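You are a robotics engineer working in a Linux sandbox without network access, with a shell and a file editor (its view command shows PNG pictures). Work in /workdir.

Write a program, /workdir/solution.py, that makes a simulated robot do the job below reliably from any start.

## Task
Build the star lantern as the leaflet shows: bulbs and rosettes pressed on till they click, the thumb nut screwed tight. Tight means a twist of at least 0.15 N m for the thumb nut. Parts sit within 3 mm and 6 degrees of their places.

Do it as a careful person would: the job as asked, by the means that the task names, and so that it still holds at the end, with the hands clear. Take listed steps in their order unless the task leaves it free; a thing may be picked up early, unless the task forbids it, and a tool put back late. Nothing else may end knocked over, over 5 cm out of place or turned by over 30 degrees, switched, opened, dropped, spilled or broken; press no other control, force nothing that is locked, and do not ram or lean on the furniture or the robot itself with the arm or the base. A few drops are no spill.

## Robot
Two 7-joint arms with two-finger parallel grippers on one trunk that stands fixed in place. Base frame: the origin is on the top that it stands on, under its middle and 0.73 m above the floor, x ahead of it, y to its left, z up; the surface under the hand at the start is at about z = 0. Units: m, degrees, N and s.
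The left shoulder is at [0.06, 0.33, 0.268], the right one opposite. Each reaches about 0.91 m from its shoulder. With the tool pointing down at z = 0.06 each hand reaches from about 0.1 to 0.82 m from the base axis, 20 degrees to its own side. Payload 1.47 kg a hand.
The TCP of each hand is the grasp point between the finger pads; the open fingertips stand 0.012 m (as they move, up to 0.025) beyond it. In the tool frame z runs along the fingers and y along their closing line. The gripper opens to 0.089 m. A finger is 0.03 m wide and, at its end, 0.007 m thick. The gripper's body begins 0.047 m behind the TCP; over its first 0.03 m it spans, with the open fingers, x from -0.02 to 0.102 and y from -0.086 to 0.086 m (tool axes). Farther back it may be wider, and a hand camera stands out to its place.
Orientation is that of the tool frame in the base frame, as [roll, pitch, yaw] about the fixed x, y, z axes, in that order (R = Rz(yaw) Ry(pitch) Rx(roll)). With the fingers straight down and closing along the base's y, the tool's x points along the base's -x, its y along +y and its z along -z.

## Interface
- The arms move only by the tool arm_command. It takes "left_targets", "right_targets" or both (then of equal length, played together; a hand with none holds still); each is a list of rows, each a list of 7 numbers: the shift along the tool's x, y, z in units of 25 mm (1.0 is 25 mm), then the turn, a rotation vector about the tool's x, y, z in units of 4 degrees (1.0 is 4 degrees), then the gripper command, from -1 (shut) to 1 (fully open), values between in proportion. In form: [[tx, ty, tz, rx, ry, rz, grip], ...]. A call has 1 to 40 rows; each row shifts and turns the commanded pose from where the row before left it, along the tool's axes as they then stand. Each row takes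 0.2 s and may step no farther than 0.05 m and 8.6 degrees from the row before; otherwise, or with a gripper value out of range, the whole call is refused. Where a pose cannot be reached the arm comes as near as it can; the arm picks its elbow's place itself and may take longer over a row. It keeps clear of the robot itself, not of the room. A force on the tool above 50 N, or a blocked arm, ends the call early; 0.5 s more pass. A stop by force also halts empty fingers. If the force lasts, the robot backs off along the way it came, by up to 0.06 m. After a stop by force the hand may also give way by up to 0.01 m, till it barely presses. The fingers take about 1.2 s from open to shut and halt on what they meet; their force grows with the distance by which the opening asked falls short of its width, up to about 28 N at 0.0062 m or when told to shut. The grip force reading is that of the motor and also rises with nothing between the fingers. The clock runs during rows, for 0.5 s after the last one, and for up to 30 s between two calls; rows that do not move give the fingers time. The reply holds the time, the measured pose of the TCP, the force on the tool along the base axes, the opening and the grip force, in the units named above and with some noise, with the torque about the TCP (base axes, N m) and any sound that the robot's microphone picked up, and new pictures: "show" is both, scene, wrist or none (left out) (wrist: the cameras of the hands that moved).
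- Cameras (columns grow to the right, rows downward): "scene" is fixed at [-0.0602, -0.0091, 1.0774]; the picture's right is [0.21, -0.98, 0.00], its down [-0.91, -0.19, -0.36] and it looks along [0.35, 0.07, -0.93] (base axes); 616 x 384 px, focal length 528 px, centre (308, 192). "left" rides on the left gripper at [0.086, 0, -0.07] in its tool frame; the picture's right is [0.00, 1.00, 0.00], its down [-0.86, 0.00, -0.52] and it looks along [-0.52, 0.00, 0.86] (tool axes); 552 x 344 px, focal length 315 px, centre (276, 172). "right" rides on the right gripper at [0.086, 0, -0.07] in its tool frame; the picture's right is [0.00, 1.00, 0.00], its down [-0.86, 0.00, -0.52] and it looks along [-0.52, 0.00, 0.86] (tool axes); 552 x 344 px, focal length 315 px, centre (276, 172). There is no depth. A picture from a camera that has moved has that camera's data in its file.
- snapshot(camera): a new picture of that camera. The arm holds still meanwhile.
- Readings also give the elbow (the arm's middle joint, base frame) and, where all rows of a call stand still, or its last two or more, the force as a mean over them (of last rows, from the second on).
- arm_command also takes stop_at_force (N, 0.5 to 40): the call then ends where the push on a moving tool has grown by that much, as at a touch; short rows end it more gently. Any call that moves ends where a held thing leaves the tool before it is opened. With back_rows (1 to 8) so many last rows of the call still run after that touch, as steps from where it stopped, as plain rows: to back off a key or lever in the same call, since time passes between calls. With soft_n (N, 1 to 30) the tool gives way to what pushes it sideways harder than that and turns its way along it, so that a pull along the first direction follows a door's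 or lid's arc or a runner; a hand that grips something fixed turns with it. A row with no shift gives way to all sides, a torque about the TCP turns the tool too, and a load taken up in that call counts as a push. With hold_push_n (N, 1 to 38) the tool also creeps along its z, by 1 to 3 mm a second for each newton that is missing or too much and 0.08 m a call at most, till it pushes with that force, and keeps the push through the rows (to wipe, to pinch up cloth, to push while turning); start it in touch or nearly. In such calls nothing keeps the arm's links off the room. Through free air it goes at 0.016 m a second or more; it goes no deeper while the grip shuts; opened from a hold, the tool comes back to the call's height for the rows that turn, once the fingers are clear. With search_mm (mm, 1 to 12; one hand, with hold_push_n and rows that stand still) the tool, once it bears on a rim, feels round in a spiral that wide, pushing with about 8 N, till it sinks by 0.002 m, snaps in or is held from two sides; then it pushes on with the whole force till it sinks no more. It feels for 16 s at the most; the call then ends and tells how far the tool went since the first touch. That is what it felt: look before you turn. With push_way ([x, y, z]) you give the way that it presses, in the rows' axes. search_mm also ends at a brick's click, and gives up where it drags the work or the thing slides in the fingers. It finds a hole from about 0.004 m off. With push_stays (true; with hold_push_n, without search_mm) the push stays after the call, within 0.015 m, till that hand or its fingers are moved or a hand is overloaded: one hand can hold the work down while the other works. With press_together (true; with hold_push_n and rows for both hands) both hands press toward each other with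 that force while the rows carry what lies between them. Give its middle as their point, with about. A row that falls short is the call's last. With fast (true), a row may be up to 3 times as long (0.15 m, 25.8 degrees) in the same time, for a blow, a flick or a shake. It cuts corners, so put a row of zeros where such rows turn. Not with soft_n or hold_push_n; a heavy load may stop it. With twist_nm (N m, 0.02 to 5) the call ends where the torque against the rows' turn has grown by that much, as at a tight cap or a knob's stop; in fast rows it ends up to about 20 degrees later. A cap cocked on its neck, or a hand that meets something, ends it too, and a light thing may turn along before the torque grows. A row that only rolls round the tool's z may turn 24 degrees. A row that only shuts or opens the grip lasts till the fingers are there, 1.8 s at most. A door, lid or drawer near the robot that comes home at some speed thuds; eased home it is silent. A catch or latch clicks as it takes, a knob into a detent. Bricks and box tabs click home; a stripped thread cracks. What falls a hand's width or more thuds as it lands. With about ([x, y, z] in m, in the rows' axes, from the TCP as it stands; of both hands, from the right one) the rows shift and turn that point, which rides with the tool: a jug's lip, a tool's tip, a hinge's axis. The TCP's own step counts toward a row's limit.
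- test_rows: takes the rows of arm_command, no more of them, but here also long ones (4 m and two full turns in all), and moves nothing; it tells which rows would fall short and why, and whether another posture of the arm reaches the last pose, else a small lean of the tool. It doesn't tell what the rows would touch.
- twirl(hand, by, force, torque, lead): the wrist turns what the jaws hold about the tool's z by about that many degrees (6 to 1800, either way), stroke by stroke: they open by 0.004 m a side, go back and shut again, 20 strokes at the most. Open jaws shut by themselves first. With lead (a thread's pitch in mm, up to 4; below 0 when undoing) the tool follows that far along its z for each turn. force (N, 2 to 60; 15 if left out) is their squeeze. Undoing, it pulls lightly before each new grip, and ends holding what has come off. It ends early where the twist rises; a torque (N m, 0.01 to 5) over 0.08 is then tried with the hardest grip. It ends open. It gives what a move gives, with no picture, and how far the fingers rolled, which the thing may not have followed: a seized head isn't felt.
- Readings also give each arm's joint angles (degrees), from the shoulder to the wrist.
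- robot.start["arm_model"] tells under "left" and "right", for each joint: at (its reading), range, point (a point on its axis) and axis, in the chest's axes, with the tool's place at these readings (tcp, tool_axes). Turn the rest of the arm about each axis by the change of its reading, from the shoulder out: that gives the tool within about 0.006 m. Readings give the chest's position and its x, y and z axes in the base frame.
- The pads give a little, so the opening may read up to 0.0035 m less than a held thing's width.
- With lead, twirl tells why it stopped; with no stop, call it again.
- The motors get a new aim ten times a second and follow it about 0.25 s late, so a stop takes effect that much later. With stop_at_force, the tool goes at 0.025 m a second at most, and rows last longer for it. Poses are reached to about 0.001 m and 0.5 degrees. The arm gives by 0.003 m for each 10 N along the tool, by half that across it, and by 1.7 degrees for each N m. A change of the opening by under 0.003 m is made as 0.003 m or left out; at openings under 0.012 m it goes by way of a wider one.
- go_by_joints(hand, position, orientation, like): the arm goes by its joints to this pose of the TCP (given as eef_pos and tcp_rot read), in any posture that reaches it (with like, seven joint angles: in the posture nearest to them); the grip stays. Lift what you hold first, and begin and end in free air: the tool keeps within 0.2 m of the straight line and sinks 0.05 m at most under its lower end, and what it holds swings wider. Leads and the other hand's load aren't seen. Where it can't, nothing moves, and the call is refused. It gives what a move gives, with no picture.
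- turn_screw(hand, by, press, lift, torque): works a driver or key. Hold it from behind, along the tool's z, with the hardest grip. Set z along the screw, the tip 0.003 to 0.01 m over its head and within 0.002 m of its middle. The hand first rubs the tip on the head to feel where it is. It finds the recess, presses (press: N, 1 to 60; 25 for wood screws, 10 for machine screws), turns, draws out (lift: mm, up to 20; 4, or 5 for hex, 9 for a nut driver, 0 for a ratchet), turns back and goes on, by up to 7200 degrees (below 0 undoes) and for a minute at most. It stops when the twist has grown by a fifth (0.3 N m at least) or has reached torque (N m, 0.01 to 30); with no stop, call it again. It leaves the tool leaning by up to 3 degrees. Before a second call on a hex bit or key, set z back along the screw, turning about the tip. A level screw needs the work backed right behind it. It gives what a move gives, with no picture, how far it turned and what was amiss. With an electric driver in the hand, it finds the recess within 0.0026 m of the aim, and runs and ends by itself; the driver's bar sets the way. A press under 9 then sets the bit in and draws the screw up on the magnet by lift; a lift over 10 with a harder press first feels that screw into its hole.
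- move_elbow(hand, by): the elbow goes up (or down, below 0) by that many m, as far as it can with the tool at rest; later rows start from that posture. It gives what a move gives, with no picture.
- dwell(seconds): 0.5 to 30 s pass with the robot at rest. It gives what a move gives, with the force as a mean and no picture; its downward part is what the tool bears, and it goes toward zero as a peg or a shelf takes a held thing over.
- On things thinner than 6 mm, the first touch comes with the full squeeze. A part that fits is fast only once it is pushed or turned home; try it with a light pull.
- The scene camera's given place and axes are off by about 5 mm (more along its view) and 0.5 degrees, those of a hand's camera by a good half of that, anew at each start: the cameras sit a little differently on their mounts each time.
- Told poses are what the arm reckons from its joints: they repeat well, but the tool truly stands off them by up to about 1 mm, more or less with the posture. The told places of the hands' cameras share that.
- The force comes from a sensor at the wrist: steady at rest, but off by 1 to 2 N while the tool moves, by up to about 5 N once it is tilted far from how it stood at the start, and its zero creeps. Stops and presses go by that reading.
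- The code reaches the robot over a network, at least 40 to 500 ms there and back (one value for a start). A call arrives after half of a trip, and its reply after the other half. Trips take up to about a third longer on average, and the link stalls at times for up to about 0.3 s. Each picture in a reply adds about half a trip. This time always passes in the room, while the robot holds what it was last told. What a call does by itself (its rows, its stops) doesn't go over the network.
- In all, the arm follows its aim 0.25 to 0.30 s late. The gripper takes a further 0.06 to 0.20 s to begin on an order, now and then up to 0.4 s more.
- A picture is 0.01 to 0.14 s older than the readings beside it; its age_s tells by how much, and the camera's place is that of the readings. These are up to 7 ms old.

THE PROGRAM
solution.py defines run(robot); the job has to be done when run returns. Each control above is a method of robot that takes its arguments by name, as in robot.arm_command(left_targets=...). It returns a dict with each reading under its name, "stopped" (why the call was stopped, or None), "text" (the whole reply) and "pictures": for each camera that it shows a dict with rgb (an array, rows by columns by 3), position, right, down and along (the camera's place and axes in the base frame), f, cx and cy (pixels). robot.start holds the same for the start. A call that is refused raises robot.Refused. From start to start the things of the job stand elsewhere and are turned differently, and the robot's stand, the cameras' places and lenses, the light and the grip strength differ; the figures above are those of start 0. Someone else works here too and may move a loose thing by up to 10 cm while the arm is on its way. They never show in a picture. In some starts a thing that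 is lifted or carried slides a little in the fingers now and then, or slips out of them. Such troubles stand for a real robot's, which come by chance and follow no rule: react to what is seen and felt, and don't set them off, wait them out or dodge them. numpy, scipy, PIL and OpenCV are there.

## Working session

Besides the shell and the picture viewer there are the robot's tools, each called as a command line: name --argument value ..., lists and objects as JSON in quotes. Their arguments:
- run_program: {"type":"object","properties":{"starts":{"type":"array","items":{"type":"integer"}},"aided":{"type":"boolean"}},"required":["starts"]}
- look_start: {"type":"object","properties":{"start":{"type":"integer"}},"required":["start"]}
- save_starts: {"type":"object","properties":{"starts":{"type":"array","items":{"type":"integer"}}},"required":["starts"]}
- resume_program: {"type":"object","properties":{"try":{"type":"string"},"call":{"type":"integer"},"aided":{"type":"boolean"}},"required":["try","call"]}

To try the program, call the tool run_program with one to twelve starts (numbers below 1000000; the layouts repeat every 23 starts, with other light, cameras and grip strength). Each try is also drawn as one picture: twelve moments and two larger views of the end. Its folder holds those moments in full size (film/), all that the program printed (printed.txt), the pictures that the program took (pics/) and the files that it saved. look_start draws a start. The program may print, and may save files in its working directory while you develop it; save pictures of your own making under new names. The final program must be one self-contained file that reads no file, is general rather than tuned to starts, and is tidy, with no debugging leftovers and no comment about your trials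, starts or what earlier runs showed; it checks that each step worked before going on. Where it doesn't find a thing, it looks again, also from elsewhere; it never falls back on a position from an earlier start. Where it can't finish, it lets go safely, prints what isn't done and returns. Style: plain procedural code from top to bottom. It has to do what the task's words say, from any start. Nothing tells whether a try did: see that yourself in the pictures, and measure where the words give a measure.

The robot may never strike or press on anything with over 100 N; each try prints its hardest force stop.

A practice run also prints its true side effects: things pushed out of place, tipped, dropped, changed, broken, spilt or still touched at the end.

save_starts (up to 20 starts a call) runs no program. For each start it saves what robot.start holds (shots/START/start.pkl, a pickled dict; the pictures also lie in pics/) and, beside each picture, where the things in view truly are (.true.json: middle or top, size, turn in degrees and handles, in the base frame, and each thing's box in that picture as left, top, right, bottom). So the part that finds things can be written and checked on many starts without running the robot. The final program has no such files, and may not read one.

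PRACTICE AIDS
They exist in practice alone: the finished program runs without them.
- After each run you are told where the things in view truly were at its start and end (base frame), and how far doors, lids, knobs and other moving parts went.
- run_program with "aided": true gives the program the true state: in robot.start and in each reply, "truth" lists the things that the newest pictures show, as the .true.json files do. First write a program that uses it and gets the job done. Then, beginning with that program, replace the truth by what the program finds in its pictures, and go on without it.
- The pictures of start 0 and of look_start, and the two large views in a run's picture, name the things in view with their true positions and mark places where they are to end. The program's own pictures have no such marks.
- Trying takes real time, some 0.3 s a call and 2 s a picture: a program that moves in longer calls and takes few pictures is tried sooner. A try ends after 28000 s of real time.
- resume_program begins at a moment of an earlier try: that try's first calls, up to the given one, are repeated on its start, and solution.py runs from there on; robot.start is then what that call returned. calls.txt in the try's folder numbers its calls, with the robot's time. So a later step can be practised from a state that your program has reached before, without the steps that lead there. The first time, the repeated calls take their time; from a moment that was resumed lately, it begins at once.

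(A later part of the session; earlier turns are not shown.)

View /workdir/runs/048_start127/film.png

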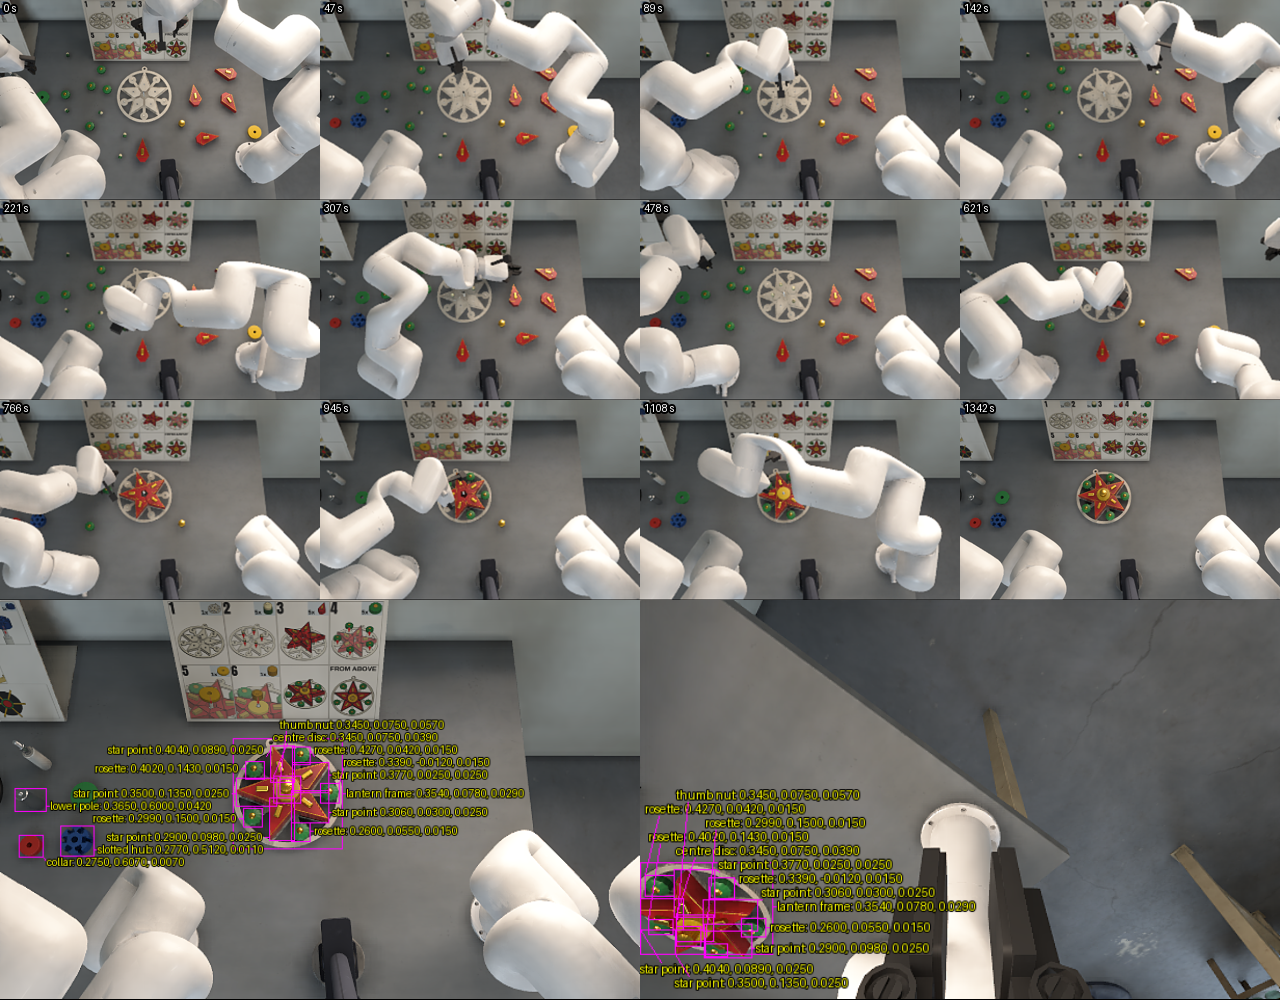

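run_program --starts '[129,130,131,132,133,134,135,136,137,138,139,140]'

```text
start 129: the program ran to its end; ended at 1259 s after 857 calls; force stops 0; side effects: none; picture: runs/049_start129/film.png
truly, at the start (base frame, m): lantern frame middle [0.358, -0.074, 0.029], turned -96.0 degrees; star point middle [0.028, -0.209, 0.019], turned 127.0 degrees; star point middle [0.314, -0.452, 0.019], turned -125.0 degrees; star point middle [0.224, -0.468, 0.019], turned 84.0 degrees; star point middle [0.457, -0.536, 0.019], turned -113.0 degrees; star point middle [0.297, -0.297, 0.019], turned 150.0 degrees; centre disc middle [0.11, -0.466, 0.006], turned -178.0 degrees; plug-in bulb middle [0.503, 0.195, 0.007], turned -132.0 degrees; rosette middle [0.269, 0.096, 0.009], turned 129.0 degrees; plug-in bulb middle [0.202, -0.048, 0.007], turned -133.0 degrees; rosette middle [0.179, 0.209, 0.009], turned -50.0 degrees; plug-in bulb middle [0.477, 0.159, 0.007], turned 73.0 degrees; rosette middle [0.361, 0.145, 0.009], turned 39.0 degrees; plug-in bulb middle [0.163, 0.053, 0.007], turned 6.0 degrees; rosette middle [0.412, 0.262, 0.009], turned -144.0 degrees; plug-in bulb middle [0.184, -0.156, 0.007], turned -55.0 degrees
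truly, at the end (base frame, m): lantern frame middle [0.353, -0.076, 0.029], turned -77.0 degrees; star point middle [0.304, -0.123, 0.025], turned -131.0 degrees; star point middle [0.375, -0.13, 0.025], turned -59.0 degrees; star point middle [0.35, -0.018, 0.025], turned 84.0 degrees; star point middle [0.403, -0.065, 0.025], turned 13.0 degrees; star point middle [0.289, -0.054, 0.025], turned 156.0 degrees; centre disc middle [0.344, -0.077, 0.039], turned 50.0 degrees; rosette middle [0.299, -0.002, 0.015], turned 145.0 degrees; rosette middle [0.258, -0.097, 0.015], turned -22.0 degrees; plug-in bulb middle [0.368, -0.119, 0.02], turned -174.0 degrees; rosette middle [0.336, -0.165, 0.015], turned -70.0 degrees; rosette middle [0.402, -0.012, 0.015], turned -110.0 degrees; rosette middle [0.425, -0.113, 0.015], turned -55.0 degrees; thumb nut middle [0.344, -0.078, 0.057], turned -32.0 degrees; lower pole middle [0.377, 0.461, 0.042], turned -96.0 degrees; collar middle [0.288, 0.47, 0.007], turned -96.0 degrees
The thumb nut is tight: 0.24 N m after 6.07 turns.
The lantern is built; 10 clicks were heard.

start 130: the program ran to its end; ended at 1254 s after 844 calls; force stops 0; side effects: none; picture: runs/049_start130/film.png
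truly, at the start (base frame, m): lantern frame middle [0.388, 0.003, 0.029], turned -97.0 degrees; star point middle [0.337, -0.406, 0.019], turned -88.0 degrees; star point middle [0.522, -0.33, 0.019], turned 31.0 degrees; star point middle [0.238, -0.3, 0.019], turned -159.0 degrees; star point middle [0.355, -0.185, 0.019], turned 18.0 degrees; star point middle [0.227, -0.168, 0.019], turned -78.0 degrees; centre disc middle [0.107, -0.222, 0.006], turned -171.0 degrees; plug-in bulb middle [0.28, 0.193, 0.007], turned 137.0 degrees; rosette middle [0.354, 0.166, 0.009], turned 171.0 degrees; plug-in bulb middle [0.483, 0.32, 0.007], turned -92.0 degrees; rosette middle [0.431, 0.232, 0.009], turned -10.0 degrees; plug-in bulb middle [0.295, 0.238, 0.007], turned 61.0 degrees; plug-in bulb middle [0.515, 0.27, 0.007], turned -100.0 degrees; rosette middle [0.532, 0.348, 0.009], turned -1.0 degrees; plug-in bulb middle [0.195, 0.348, 0.007], turned 115.0 degrees; rosette middle [0.5, 0.199, 0.009], turned 99.0 degrees
truly, at the end (base frame, m): lantern frame middle [0.385, 0.007, 0.029], turned -77.0 degrees; star point middle [0.32, 0.03, 0.025], turned 156.0 degrees; star point middle [0.382, 0.065, 0.025], turned 84.0 degrees; star point middle [0.336, -0.04, 0.025], turned -131.0 degrees; star point middle [0.435, 0.018, 0.025], turned 13.0 degrees; star point middle [0.407, -0.047, 0.025], turned -60.0 degrees; centre disc middle [0.376, 0.006, 0.039], turned -173.0 degrees; rosette middle [0.331, 0.081, 0.015], turned 126.0 degrees; rosette middle [0.29, -0.014, 0.015], turned 32.0 degrees; rosette middle [0.434, 0.071, 0.015], turned -82.0 degrees; rosette middle [0.367, -0.082, 0.015], turned -51.0 degrees; rosette middle [0.456, -0.03, 0.015], turned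 105.0 degrees; thumb nut middle [0.376, 0.005, 0.057], turned -122.0 degrees; collar middle [0.313, 0.549, 0.007], turned -96.0 degrees; slotted hub middle [0.312, 0.453, 0.011], turned -96.0 degrees
A star point has slipped out of the right hand.
The thumb nut is tight: 0.24 N m after 6.09 turns.
The lantern is built; 10 clicks were heard.

start 131: the program ran to its end; ended at 1282 s after 900 calls; force stops 0; side effects: none; picture: runs/049_start131/film.png
truly, at the start (base frame, m): lantern frame middle [0.386, 0.025, 0.029], turned -85.0 degrees; star point middle [0.199, -0.161, 0.019], turned -157.0 degrees; star point middle [0.412, -0.294, 0.019], turned -73.0 degrees; star point middle [0.675, -0.266, 0.019], turned 9.0 degrees; star point middle [0.371, -0.172, 0.019], turned -155.0 degrees; star point middle [0.179, -0.314, 0.019], turned -175.0 degrees; centre disc middle [0.45, -0.403, 0.006], turned -110.0 degrees; plug-in bulb middle [0.413, 0.194, 0.007], turned 138.0 degrees; rosette middle [0.305, 0.359, 0.009], turned -141.0 degrees; plug-in bulb middle [0.349, 0.418, 0.007], turned -171.0 degrees; rosette middle [0.15, 0.275, 0.009], turned 35.0 degrees; plug-in bulb middle [0.151, -0.044, 0.007], turned 100.0 degrees; rosette middle [0.21, 0.172, 0.009], turned 97.0 degrees; plug-in bulb middle [0.48, 0.207, 0.007], turned 28.0 degrees; rosette middle [0.405, 0.311, 0.009], turned 76.0 degrees; plug-in bulb middle [0.324, 0.173, 0.007], turned 148.0 degrees
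truly, at the end (base frame, m): lantern frame middle [0.385, -0.008, 0.029], turned -66.0 degrees; star point middle [0.347, -0.063, 0.025], turned -120.0 degrees; star point middle [0.417, -0.056, 0.025], turned -48.0 degrees; star point middle [0.432, 0.013, 0.025], turned 24.0 degrees; star point middle [0.318, 0.001, 0.025], turned 169.0 degrees; star point middle [0.371, 0.049, 0.025], turned 96.0 degrees; centre disc middle [0.377, -0.011, 0.039], turned -57.0 degrees; rosette middle [0.318, 0.054, 0.015], turned 166.0 degrees; rosette middle [0.386, -0.099, 0.015], turned -50.0 degrees; rosette middle [0.463, -0.029, 0.015], turned 70.0 degrees; rosette middle [0.421, 0.065, 0.015], turned 106.0 degrees; rosette middle [0.297, -0.047, 0.015], turned 45.0 degrees; thumb nut middle [0.377, -0.011, 0.057], turned -14.0 degrees; lower pole middle [0.317, 0.563, 0.042], turned -87.0 degrees; collar middle [0.228, 0.558, 0.007], turned -87.0 degrees; slotted hub middle [0.243, 0.464, 0.011], turned -87.0 degrees
A centre disc has slipped out of the right hand.
A centre disc has slipped out of the right hand.
The thumb nut is tight: 0.24 N m after 6.05 turns.
The lantern is built; 10 clicks were heard.

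start 132: the program ran to its end; ended at 1212 s after 786 calls; force stops 0; side effects: none; picture: runs/049_start132/film.png
truly, at the start (base frame, m): lantern frame middle [0.362, 0.028, 0.029], turned -90.0 degrees; star point middle [0.169, 0.041, 0.019], turned -72.0 degrees; star point middle [0.405, -0.169, 0.019], turned -132.0 degrees; star point middle [0.29, -0.267, 0.019], turned 23.0 degrees; star point middle [0.183, -0.226, 0.019], turned -75.0 degrees; star point middle [0.282, -0.393, 0.019], turned 19.0 degrees; centre disc middle [0.53, -0.341, 0.006], turned -98.0 degrees; plug-in bulb middle [0.392, 0.226, 0.007], turned 24.0 degrees; rosette middle [0.349, 0.378, 0.009], turned -166.0 degrees; rosette middle [0.053, 0.201, 0.009], turned 133.0 degrees; plug-in bulb middle [0.187, 0.124, 0.007], turned -11.0 degrees; rosette middle [0.396, 0.291, 0.009], turned 8.0 degrees; plug-in bulb middle [0.552, 0.347, 0.007], turned 41.0 degrees; rosette middle [0.418, 0.378, 0.009], turned -161.0 degrees; plug-in bulb middle [0.178, 0.231, 0.007], turned -30.0 degrees; rosette middle [0.289, 0.26, 0.009], turned -30.0 degrees
truly, at the end (base frame, m): lantern frame middle [0.359, 0.029, 0.029], turned -68.0 degrees; star point middle [0.389, -0.02, 0.025], turned -51.0 degrees; star point middle [0.318, -0.025, 0.025], turned -123.0 degrees; star point middle [0.346, 0.087, 0.025], turned 94.0 degrees; star point middle [0.407, 0.048, 0.025], turned 21.0 degrees; star point middle [0.292, 0.041, 0.025], turned 166.0 degrees; centre disc middle [0.35, 0.025, 0.039], turned -8.0 degrees; rosette middle [0.397, 0.101, 0.015], turned 101.0 degrees; rosette middle [0.268, -0.006, 0.015], turned -160.0 degrees; rosette middle [0.294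, 0.094, 0.015], turned 77.0 degrees; rosette middle [0.356, -0.062, 0.015], turned 113.0 degrees; rosette middle [0.435, 0.004, 0.015], turned -74.0 degrees; thumb nut middle [0.35, 0.026, 0.057], turned -59.0 degrees; lower pole middle [0.304, 0.603, 0.042], turned -88.0 degrees; slotted hub middle [0.228, 0.506, 0.011], turned -88.0 degrees; collar middle [0.214, 0.6, 0.007], turned -88.0 degrees
The thumb nut is tight: 0.25 N m after 6.06 turns.
The lantern is built; 10 clicks were heard.

start 133: the program ran to its end; ended at 1224 s after 823 calls; force stops 0; side effects: none; picture: runs/049_start133/film.png
truly, at the start (base frame, m): lantern frame middle [0.369, -0.054, 0.029], turned -94.0 degrees; star point middle [0.491, -0.403, 0.019], turned -158.0 degrees; star point middle [0.249, -0.288, 0.019], turned 91.0 degrees; star point middle [0.149, -0.219, 0.019], turned 52.0 degrees; star point middle [0.369, -0.269, 0.019], turned -23.0 degrees; star point middle [0.351, -0.442, 0.019], turned -176.0 degrees; centre disc middle [0.194, -0.385, 0.006], turned 20.0 degrees; plug-in bulb middle [0.066, 0.177, 0.007], turned -179.0 degrees; rosette middle [0.274, 0.314, 0.009], turned -171.0 degrees; plug-in bulb middle [0.316, 0.118, 0.007], turned -40.0 degrees; rosette middle [0.253, 0.172, 0.009], turned -56.0 degrees; plug-in bulb middle [0.364, 0.13, 0.007], turned -61.0 degrees; rosette middle [0.441, 0.107, 0.009], turned 20.0 degrees; plug-in bulb middle [0.357, 0.34, 0.007], turned -11.0 degrees; rosette middle [0.148, -0.032, 0.009], turned 173.0 degrees; plug-in bulb middle [0.277, 0.245, 0.007], turned 125.0 degrees
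truly, at the end (base frame, m): lantern frame middle [0.363, -0.059, 0.029], turned -77.0 degrees; star point middle [0.386, -0.112, 0.025], turned -59.0 degrees; star point middle [0.413, -0.047, 0.025], turned 13.0 degrees; star point middle [0.298, -0.038, 0.025], turned 158.0 degrees; star point middle [0.359, -0.001, 0.025], turned 85.0 degrees; star point middle [0.315, -0.106, 0.025], turned -131.0 degrees; centre disc middle [0.354, -0.061, 0.039], turned 29.0 degrees; rosette middle [0.435, -0.095, 0.015], turned 103.0 degrees; rosette middle [0.347, -0.148, 0.015], turned -76.0 degrees; rosette middle [0.308, 0.014, 0.015], turned -54.0 degrees; rosette middle [0.412, 0.006, 0.015], turned -62.0 degrees; rosette middle [0.269, -0.081, 0.015], turned -79.0 degrees; thumb nut middle [0.354, -0.061, 0.057], turned 59.0 degrees; lower pole middle [0.377, 0.487, 0.042], turned -94.0 degrees; collar middle [0.288, 0.494, 0.007], turned -94.0 degrees; slotted hub middle [0.29, 0.399, 0.011], turned -94.0 degrees
The thumb nut is tight: 0.27 N m after 6.09 turns.
The lantern is built; 10 clicks were heard.

start 134: the program ran to its end; ended at 1200 s after 748 calls; force stops 0; side effects: none; picture: runs/049_start134/film.png
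truly, at the start (base frame, m): lantern frame middle [0.349, -0.024, 0.029], turned -96.0 degrees; star point middle [0.227, -0.231, 0.019], turned -17.0 degrees; star point middle [0.441, -0.362, 0.019], turned 75.0 degrees; star point middle [0.292, -0.418, 0.019], turned 72.0 degrees; star point middle [0.365, -0.193, 0.019], turned 162.0 degrees; star point middle [0.152, -0.115, 0.019], turned -101.0 degrees; centre disc middle [-0.005, -0.236, 0.006], turned 143.0 degrees; plug-in bulb middle [0.333, 0.2, 0.007], turned -111.0 degrees; rosette middle [0.413, 0.347, 0.009], turned -94.0 degrees; plug-in bulb middle [0.396, 0.271, 0.007], turned -60.0 degrees; rosette middle [0.125, -0.011, 0.009], turned 43.0 degrees; plug-in bulb middle [0.287, 0.167, 0.007], turned -110.0 degrees; rosette middle [0.296, 0.345, 0.009], turned 61.0 degrees; plug-in bulb middle [0.347, 0.318, 0.007], turned 112.0 degrees; rosette middle [0.431, 0.131, 0.009], turned 66.0 degrees; plug-in bulb middle [0.166, 0.146, 0.007], turned -146.0 degrees
truly, at the end (base frame, m): lantern frame middle [0.344, -0.024, 0.029], turned -77.0 degrees; star point middle [0.367, -0.078, 0.025], turned -58.0 degrees; star point middle [0.341, 0.034, 0.025], turned 85.0 degrees; star point middle [0.394, -0.013, 0.025], turned 13.0 degrees; star point middle [0.28, -0.003, 0.025], turned 157.0 degrees; star point middle [0.296, -0.071, 0.025], turned -131.0 degrees; centre disc middle [0.336, -0.026, 0.039], turned 9.0 degrees; rosette middle [0.29, 0.049, 0.015], turned -77.0 degrees; rosette middle [0.417, -0.06, 0.015], turned 66.0 degrees; rosette middle [0.393, 0.041, 0.015], turned -24.0 degrees; rosette middle [0.25, -0.047, 0.015], turned 24.0 degrees; rosette middle [0.328, -0.114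, 0.015], turned 158.0 degrees; thumb nut middle [0.335, -0.026, 0.057], turned 37.0 degrees; lower pole middle [0.37, 0.517, 0.042], turned -96.0 degrees; collar middle [0.28, 0.526, 0.007], turned -96.0 degrees; slotted hub middle [0.281, 0.43, 0.011], turned -96.0 degrees
The thumb nut is tight: 0.29 N m after 6.13 turns.
The lantern is built; 10 clicks were heard.

start 135: the program ran to its end; ended at 1318 s after 790 calls; force stops 0; side effects: none; picture: runs/049_start135/film.png
truly, at the start (base frame, m): lantern frame middle [0.361, 0.013, 0.029], turned -83.0 degrees; star point middle [0.165, -0.103, 0.019], turned 19.0 degrees; star point middle [0.391, -0.363, 0.019], turned -164.0 degrees; star point middle [0.24, -0.404, 0.019], turned -69.0 degrees; star point middle [0.32, -0.262, 0.019], turned -149.0 degrees; star point middle [0.043, -0.119, 0.019], turned -102.0 degrees; centre disc middle [0.626, -0.219, 0.006], turned -176.0 degrees; plug-in bulb middle [0.372, 0.335, 0.007], turned 163.0 degrees; rosette middle [0.119, 0.05, 0.009], turned -58.0 degrees; plug-in bulb middle [0.49, 0.36, 0.007], turned 52.0 degrees; rosette middle [0.283, 0.166, 0.009], turned -106.0 degrees; plug-in bulb middle [0.157, -0.026, 0.007], turned -38.0 degrees; rosette middle [0.343, 0.281, 0.009], turned 98.0 degrees; rosette middle [0.149, 0.198, 0.009], turned -56.0 degrees; plug-in bulb middle [0.323, 0.351, 0.007], turned -125.0 degrees; rosette middle [0.382, 0.2, 0.009], turned -127.0 degrees
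truly, at the end (base frame, m): lantern frame middle [0.354, 0.009, 0.029], turned -67.0 degrees; star point middle [0.401, 0.028, 0.025], turned 22.0 degrees; star point middle [0.384, -0.041, 0.025], turned -50.0 degrees; star point middle [0.287, 0.019, 0.025], turned 166.0 degrees; star point middle [0.314, -0.046, 0.025], turned -121.0 degrees; star point middle [0.341, 0.065, 0.025], turned 94.0 degrees; centre disc middle [0.345, 0.005, 0.039], turned -104.0 degrees; rosette middle [0.431, -0.015, 0.015], turned -147.0 degrees; rosette middle [0.264, -0.029, 0.015], turned -74.0 degrees; rosette middle [0.391, 0.08, 0.015], turned 6.0 degrees; plug-in bulb middle [0.299, 0.016, 0.02], turned 18.0 degrees; rosette middle [0.352, -0.082, 0.015], turned -112.0 degrees; rosette middle [0.288, 0.072, 0.015], turned -148.0 degrees; thumb nut middle [0.345, 0.005, 0.057], turned 42.0 degrees; upper pole middle [0.355, 0.556, 0.063], turned -83.0 degrees; hub cover middle [0.297, 0.454, 0.004], turned -83.0 degrees
The thumb nut is tight: 0.24 N m after 6.12 turns.
The lantern is built; 10 clicks were heard.

start 136: the program ran to its end; ended at 1141 s after 769 calls; force stops 0; side effects: none; picture: runs/049_start136/film.png
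truly, at the start (base frame, m): lantern frame middle [0.376, -0.009, 0.029], turned -96.0 degrees; star point middle [0.128, 0.157, 0.019], turned -162.0 degrees; star point middle [0.138, 0.029, 0.019], turned -147.0 degrees; star point middle [0.345, -0.206, 0.019], turned -34.0 degrees; star point middle [0.342, -0.345, 0.019], turned -25.0 degrees; star point middle [0.112, -0.189, 0.019], turned -140.0 degrees; centre disc middle [0.474, -0.314, 0.006], turned -27.0 degrees; plug-in bulb middle [0.225, 0.206, 0.007], turned -93.0 degrees; rosette middle [0.3, 0.353, 0.009], turned -145.0 degrees; rosette middle [0.307, 0.255, 0.009], turned -115.0 degrees; plug-in bulb middle [0.244, -0.226, 0.007], turned 65.0 degrees; rosette middle [0.425, 0.225, 0.009], turned 64.0 degrees; plug-in bulb middle [0.389, 0.161, 0.007], turned 119.0 degrees; rosette middle [0.295, 0.184, 0.009], turned -33.0 degrees; plug-in bulb middle [0.253, 0.256, 0.007], turned -9.0 degrees; rosette middle [0.439, 0.288, 0.009], turned -164.0 degrees
truly, at the end (base frame, m): lantern frame middle [0.372, -0.008, 0.029], turned -78.0 degrees; star point middle [0.322, -0.054, 0.025], turned -132.0 degrees; star point middle [0.309, 0.015, 0.025], turned 156.0 degrees; star point middle [0.422, 0.002, 0.025], turned 12.0 degrees; star point middle [0.393, -0.062, 0.025], turned -60.0 degrees; star point middle [0.37, 0.05, 0.025], turned 83.0 degrees; centre disc middle [0.363, -0.01, 0.039], turned 46.0 degrees; rosette middle [0.319, 0.067, 0.015], turned -175.0 degrees; rosette middle [0.443, -0.046, 0.015], turned 161.0 degrees; rosette middle [0.353, -0.097, 0.015], turned 43.0 degrees; rosette middle [0.422, 0.055, 0.015], turned -60.0 degrees; rosette middle [0.277, -0.028, 0.015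], turned -137.0 degrees; thumb nut middle [0.363, -0.01, 0.057], turned -16.0 degrees; lower pole middle [0.396, 0.532, 0.042], turned -96.0 degrees; slotted hub middle [0.307, 0.445, 0.011], turned -96.0 degrees
The thumb nut is tight: 0.24 N m after 6.04 turns.
The lantern is built; 10 clicks were heard.

start 137: the program ran to its end; ended at 1120 s after 769 calls; force stops 0; side effects: none; picture: runs/049_start137/film.png
truly, at the start (base frame, m): lantern frame middle [0.369, 0.066, 0.029], turned -86.0 degrees; star point middle [0.244, -0.266, 0.019], turned -86.0 degrees; star point middle [0.229, -0.124, 0.019], turned -3.0 degrees; star point middle [0.247, -0.378, 0.019], turned -40.0 degrees; star point middle [0.595, -0.216, 0.019], turned -162.0 degrees; star point middle [0.456, -0.114, 0.019], turned -26.0 degrees; centre disc middle [0.346, -0.245, 0.006], turned -177.0 degrees; plug-in bulb middle [0.304, 0.356, 0.007], turned 176.0 degrees; rosette middle [0.143, 0.07, 0.009], turned -131.0 degrees; plug-in bulb middle [0.239, 0.311, 0.007], turned 56.0 degrees; rosette middle [0.414, 0.388, 0.009], turned -81.0 degrees; plug-in bulb middle [0.144, -0.021, 0.007], turned 126.0 degrees; rosette middle [0.282, 0.247, 0.009], turned 58.0 degrees; plug-in bulb middle [0.302, 0.442, 0.007], turned 92.0 degrees; rosette middle [0.397, 0.311, 0.009], turned 17.0 degrees; plug-in bulb middle [0.154, 0.132, 0.007], turned 80.0 degrees
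truly, at the end (base frame, m): lantern frame middle [0.361, 0.063, 0.029], turned -70.0 degrees; star point middle [0.319, 0.01, 0.025], turned -124.0 degrees; star point middle [0.409, 0.081, 0.025], turned 20.0 degrees; star point middle [0.294, 0.077, 0.025], turned 164.0 degrees; star point middle [0.35, 0.121, 0.025], turned 92.0 degrees; star point middle [0.39, 0.013, 0.025], turned -52.0 degrees; centre disc middle [0.352, 0.061, 0.039], turned -95.0 degrees; rosette middle [0.298, 0.129, 0.015], turned -168.0 degrees; rosette middle [0.356, -0.028, 0.015], turned -169.0 degrees; rosette middle [0.27, 0.03, 0.015], turned 63.0 degrees; rosette middle [0.437, 0.037, 0.015], turned -44.0 degrees; rosette middle [0.401, 0.133, 0.015], turned -89.0 degrees; thumb nut middle [0.352, 0.06, 0.057], turned -41.0 degrees; lower pole middle [0.307, 0.593, 0.042], turned -87.0 degrees; slotted hub middle [0.233, 0.494, 0.011], turned -87.0 degrees; collar middle [0.217, 0.588, 0.007], turned -87.0 degrees
The thumb nut is tight: 0.25 N m after 6.10 turns.
The lantern is built; 10 clicks were heard.

start 138: the program ran to its end; ended at 1377 s after 792 calls; force stops 0; side effects: none; picture: runs/049_start138/film.png
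truly, at the start (base frame, m): lantern frame middle [0.35, 0.098, 0.029], turned -84.0 degrees; star point middle [0.383, -0.225, 0.019], turned 2.0 degrees; star point middle [0.132, -0.033, 0.019], turned -92.0 degrees; star point middle [0.273, -0.361, 0.019], turned -167.0 degrees; star point middle [0.412, -0.071, 0.019], turned 8.0 degrees; star point middle [0.166, -0.156, 0.019], turned -110.0 degrees; centre disc middle [0.398, -0.372, 0.006], turned 48.0 degrees; rosette middle [0.234, 0.292, 0.009], turned -133.0 degrees; plug-in bulb middle [0.216, 0.229, 0.007], turned 48.0 degrees; rosette middle [0.514, 0.468, 0.009], turned -152.0 degrees; plug-in bulb middle [0.126, 0.199, 0.007], turned 57.0 degrees; rosette middle [0.38, 0.469, 0.009], turned -144.0 degrees; plug-in bulb middle [0.429, 0.358, 0.007], turned 37.0 degrees; rosette middle [0.088, 0.13, 0.009], turned -43.0 degrees; plug-in bulb middle [0.39, 0.319, 0.007], turned -23.0 degrees; rosette middle [0.438, 0.268, 0.009], turned -88.0 degrees
truly, at the end (base frame, m): lantern frame middle [0.348, 0.094, 0.029], turned -64.0 degrees; star point middle [0.382, 0.047, 0.025], turned -46.0 degrees; star point middle [0.331, 0.15, 0.025], turned 98.0 degrees; star point middle [0.282, 0.1, 0.025], turned 170.0 degrees; star point middle [0.394, 0.116, 0.025], turned 26.0 degrees; star point middle [0.311, 0.036, 0.025], turned -118.0 degrees; centre disc middle [0.341, 0.09, 0.039], turned 84.0 degrees; rosette middle [0.278, 0.153, 0.015], turned 16.0 degrees; rosette middle [0.261, 0.051, 0.015], turned 174.0 degrees; rosette middle [0.381, 0.168, 0.015], turned 113.0 degrees; rosette middle [0.352, 0.003, 0.015], turned -79.0 degrees; rosette middle [0.426, 0.075, 0.015], turned -98.0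 degrees; thumb nut middle [0.34, 0.09, 0.057], turned -10.0 degrees; lower pole middle [0.244, 0.619, 0.042], turned -83.0 degrees; upper pole middle [0.333, 0.629, 0.063], turned -83.0 degrees; slotted hub middle [0.175, 0.515, 0.011], turned -83.0 degrees
The thumb nut is tight: 0.24 N m after 6.16 turns.
The lantern is built; 10 clicks were heard.

start 139: the program ran to its end; ended at 1476 s after 1004 calls; force stops 0; side effects: none; picture: runs/049_start139/film.png
truly, at the start (base frame, m): lantern frame middle [0.272, 0.054, 0.029], turned 176.0 degrees; star point middle [0.285, -0.182, 0.019], turned -167.0 degrees; star point middle [0.267, -0.282, 0.019], turned 18.0 degrees; star point middle [0.384, -0.414, 0.019], turned 16.0 degrees; star point middle [0.394, -0.173, 0.019], turned 82.0 degrees; star point middle [0.559, -0.329, 0.019], turned -152.0 degrees; centre disc middle [0.227, -0.408, 0.006], turned -76.0 degrees; rosette middle [0.306, 0.299, 0.009], turned 98.0 degrees; rosette middle [0.09, 0.23, 0.009], turned 75.0 degrees; plug-in bulb middle [0.419, 0.3, 0.007], turned 76.0 degrees; rosette middle [0.448, 0.173, 0.009], turned 41.0 degrees; plug-in bulb middle [0.478, 0.413, 0.007], turned 174.0 degrees; rosette middle [0.59, 0.286, 0.009], turned 123.0 degrees; rosette middle [0.485, 0.347, 0.009], turned 44.0 degrees; thumb nut middle [0.495, -0.25, 0.012], turned 106.0 degrees; lantern leaflet middle [0.594, 0.004, 0.133], turned -90.0 degrees
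truly, at the end (base frame, m): lantern frame middle [0.262, 0.044, 0.029], turned 146.0 degrees; star point middle [0.233, 0.001, 0.025], turned -124.0 degrees; star point middle [0.265, 0.111, 0.025], turned 92.0 degrees; star point middle [0.324, 0.072, 0.025], turned 20.0 degrees; star point middle [0.209, 0.068, 0.025], turned 164.0 degrees; star point middle [0.304, 0.004, 0.025], turned -52.0 degrees; centre disc middle [0.267, 0.052, 0.039], turned 42.0 degrees; rosette middle [0.316, 0.124, 0.015], turned 64.0 degrees; rosette middle [0.213, 0.121, 0.015], turned 79.0 degrees; rosette middle [0.351, 0.027, 0.015], turned 40.0 degrees; rosette middle [0.184, 0.021, 0.015], turned 8.0 degrees; rosette middle [0.27, -0.037, 0.015], turned 1.0 degrees; thumb nut middle [0.267, 0.051, 0.057], turned 133.0 degrees; lower pole middle [0.347, 0.546, 0.042], turned -90.0 degrees; upper pole middle [0.437, 0.545, 0.063], turned -90.0 degrees; hub cover middle [0.367, 0.451, 0.004], turned -90.0 degrees
A star point has slipped out of the left hand.
The thumb nut is tight: 0.24 N m after 6.05 turns.
The lantern is built; 10 clicks were heard.

start 140: the program ran to its end; ended at 1082 s after 744 calls; force stops 0; side effects: none; picture: runs/049_start140/film.png
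truly, at the start (base frame, m): lantern frame middle [0.386, -0.013, 0.029], turned -88.0 degrees; star point middle [0.584, -0.306, 0.019], turned 13.0 degrees; star point middle [0.327, -0.412, 0.019], turned 41.0 degrees; star point middle [0.148, -0.208, 0.019], turned -105.0 degrees; star point middle [0.404, -0.223, 0.019], turned -1.0 degrees; star point middle [0.19, -0.08, 0.019], turned -171.0 degrees; centre disc middle [0.284, -0.273, 0.006], turned -130.0 degrees; plug-in bulb middle [0.224, 0.202, 0.007], turned -86.0 degrees; rosette middle [0.33, 0.287, 0.009], turned -147.0 degrees; plug-in bulb middle [0.123, 0.261, 0.007], turned 178.0 degrees; rosette middle [0.181, 0.047, 0.009], turned -45.0 degrees; plug-in bulb middle [0.34, 0.341, 0.007], turned -43.0 degrees; rosette middle [0.158, 0.153, 0.009], turned 158.0 degrees; plug-in bulb middle [0.165, -0.022, 0.007], turned 31.0 degrees; rosette middle [0.43, 0.267, 0.009], turned 150.0 degrees; plug-in bulb middle [0.276, 0.262, 0.007], turned -130.0 degrees
truly, at the end (base frame, m): lantern frame middle [0.382, -0.015, 0.029], turned -68.0 degrees; star point middle [0.37, 0.041, 0.025], turned 94.0 degrees; star point middle [0.411, -0.064, 0.025], turned -50.0 degrees; star point middle [0.341, -0.069, 0.025], turned -122.0 degrees; star point middle [0.429, 0.004, 0.025], turned 22.0 degrees; star point middle [0.315, -0.003, 0.025], turned 166.0 degrees; centre disc middle [0.373, -0.018, 0.039], turned -85.0 degrees; rosette middle [0.421, 0.056, 0.015], turned -149.0 degrees; rosette middle [0.459, -0.04, 0.015], turned -44.0 degrees; rosette middle [0.379, -0.106, 0.015], turned 88.0 degrees; rosette middle [0.317, 0.05, 0.015], turned 85.0 degrees; rosette middle [0.292, -0.05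, 0.015], turned 129.0 degrees; thumb nut middle [0.374, -0.018, 0.057], turned -104.0 degrees; slotted hub middle [0.254, 0.423, 0.011], turned -88.0 degrees; hub cover middle [0.354, 0.426, 0.004], turned -88.0 degrees
The thumb nut is tight: 0.24 N m after 6.10 turns.
The lantern is built; 10 clicks were heard.
```

View /workdir/runs/049_start139/film.png

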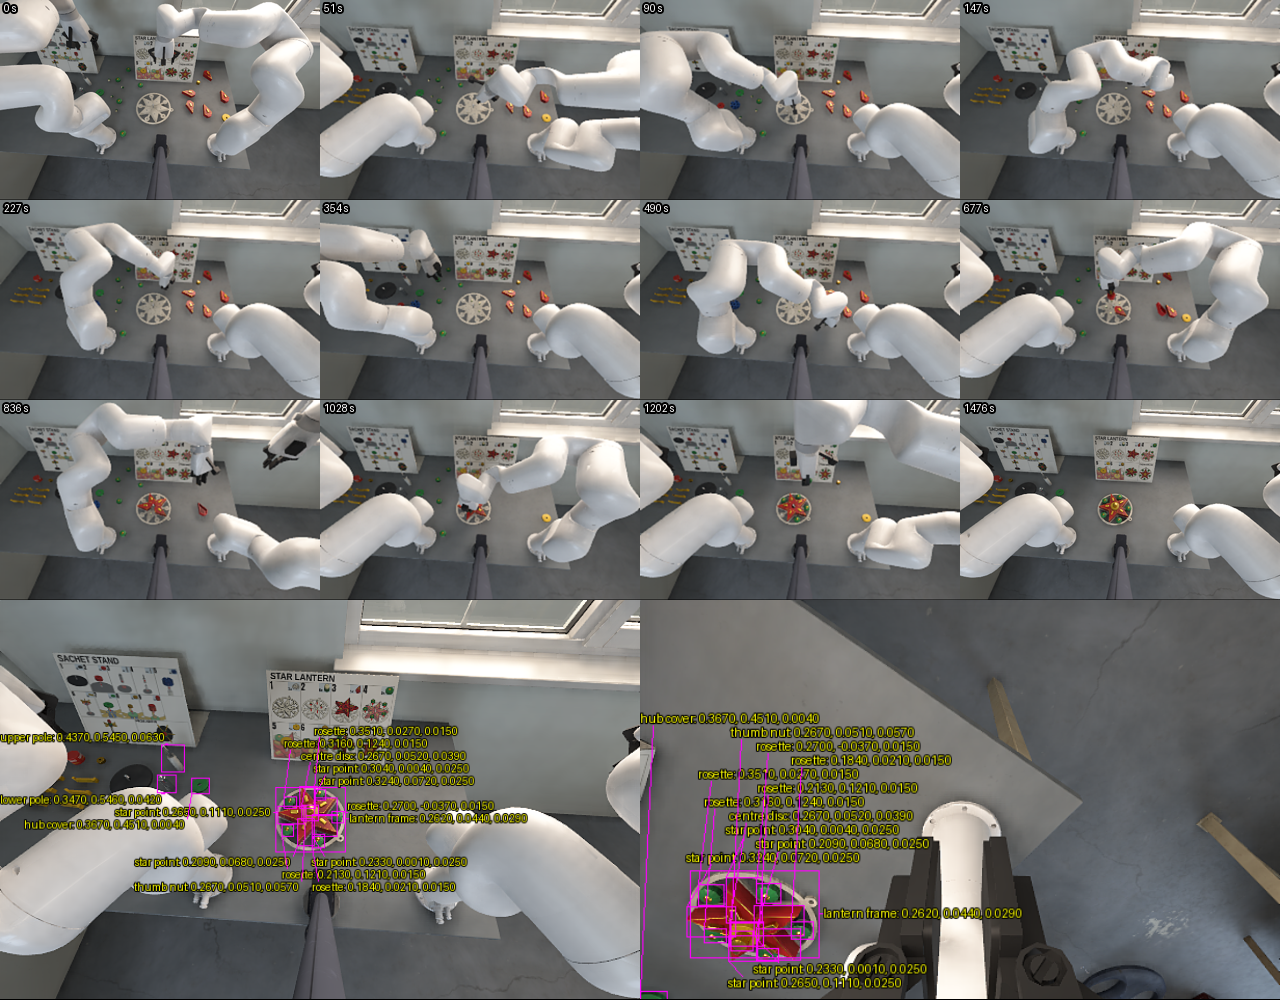

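```bash
cd /workdir && cat runs/049_start139/printed.txt; grep -n "^def " solution.py
```

```text
A star point has slipped out of the left hand.
The thumb nut is tight: 0.24 N m after 6.05 turns.
The lantern is built; 10 clicks were heard.
63:def wrap(angle):
67:def bearing(vector):
71:def toward(angle):
77:def apart(a, b):
81:def turned(yaw, pitch=0, roll=0):
85:def pointing(heading, tilt=0):
90:def placed(pose, points):
94:def shape(kind):
102:def pieces(kind):
111:def lying(pose):
115:def seat_pose(kind, number, frame=None):
122:def frame_outline():
138:def ground(points):
151:def tool_pose(hand):
156:def load_pose(hand):
165:def joints(hand):
169:def lowest_first():
173:def wrist_angle(hand):
178:def tip_length(opening):
183:def forward(hand, q):
196:def postures(hand, p, R, seed=None):
218:def body_balls(hand, q, opening, load=None):
243:def posts_of(kind, pose):
254:def posts(ignore=None):
268:def room_to_robot(hand, balls, other_posture):
279:def room_to_bases(tcp, tool):
291:def base_cost(room):
296:def room_to_leaflet(points):
304:def room_to_things(balls, ignore=None):
319:def room_to_neighbours(balls, places=()):
331:def send(hand, rows, **options):
338:def received(hand, reply):
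346:def glide(hand, p, R=None, step=0.03, **options):
359:def roll(hand, angle, step, lead=0, **options):
367:def rise(hand, height=TRAVEL_HEIGHT):
372:def felt(hand):
376:def give(hand):
381:def push(hand, force, step=0.003):
387:def ease_off(hand):
395:def set_opening(hand, opening):
403:def swing(hand, q):
420:def travel(hand, q):
442:def parking_posture(hand, outward):
447:def ranked(plans, ignore=None):
480:def in_reach(hand, poses):
489:def step_clear(hand):
504:def begin(plans, ignore=None):
524:def camera(view):
530:def project(view, points):
536:def on_plane(view, pixels, height):
543:def sample(image, pixels, smooth=cv2.INTER_LINEAR):
549:def hull(pixels):
553:def paint(mask, pixels, value):
557:def make_view(hand, reply):
593:def find_edges(view, colour, pixels, normals, reach):
614:def image_normals(view, points, along, outward):
622:def covered(view, frame, more=()):
631:def outline(view, kind, pose):
664:def fit(views, kind, guess, doubt, reach=10, camera_doubt=None):
696:def contrast(view, points, outward, step):
703:def find_frame(views):
735:def find_leaflet(views):
752:def open_table(view):
761:def middle_of(polygon):
766:def blobs(view, colour, table):
775:def match_blob(view, kind, blob):
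795:def match_bulb(view, pixel, table):
822:def find_bulbs(view, table):
838:def in_range(view, pixel):
843:def find_parts(view):
862:def draw(canvas, body, top, top_in_front):
869:def shows(view, kind, pose, least=0.2):
876:def on_star_points(view):
889:def unexplained(view):
898:def colours(view, kind):
904:def stray_patches(view, kind):
914:def locate_stray(views, kind, spot):
929:def match_stray(views, kind, centre):
963:def right_way_round(views, pose):
976:def top_is_up(view, kind, pose):
986:def look(hand):
990:def viewpoint(hand, place, heading, tilt, cost=0):
996:def look_at(spot, hands=SIDE, distance=0.3, heading=None, tilt=15):
1010:def forget(part):
1014:def count_as_stray(part):
1020:def notice(view):
1045:def look_again(part, hands):
1054:def loose(kind):
1058:def free_seats(kind):
1062:def miss_count(kind):
1066:def survey_views(shift=0):
1077:def calibrate(hand):
1092:def get_bearings():
1115:def track_frame(view):
1124:def refind_frame(hands):
1140:def has_direction(kind, pose):
1144:def approach(p, R):
1151:def grasp_plan(hand, kind, pose, heading, tilt, cost=0):
1168:def seat_plans(hand, kind, numbers, heading, at):
1182:def direct_holds(kind, pose):
1193:def free_spots(kind):
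1209:def resting_tilts(kind, at, axes, width):
1226:def pinches(kind):
1242:def stray_plans(kind, pose, tried):
1271:def pick(part):
1309:def grip(hand, kind, plan):
1328:def let_go(hand, play=LEAVING_PLAY):
1333:def holding(hand):
1343:def set_down(hand, in_doubt=False):
1387:def handy_shift():
1400:def arrange_frame():
1424:def hover(hand, kind, numbers, heading, at, gaps):
1449:def short_of_seat(hand, number):
1453:def feel_into_seat(hand, number):
1473:def press(hand, most, clicks):
1481:def press_home(hand, kind, number):
1496:def bear_down(hand, force):
1502:def nip_up(hand, unloaded):
1511:def tighten(hand):
1538:def put_on(hand):
1566:def secure(hand, kind, number):
1574:def mark_missing(kind, number):
1580:def inspect(kind):
1597:def fetch(kind, plan):
1611:def feel_for_nut():
1618:def rescue(kind, spot):
1649:def search(kind):
1677:def take_next_step(kind):
1695:def build():
1708:def withdraw(hand):
1721:def run(robot):
```

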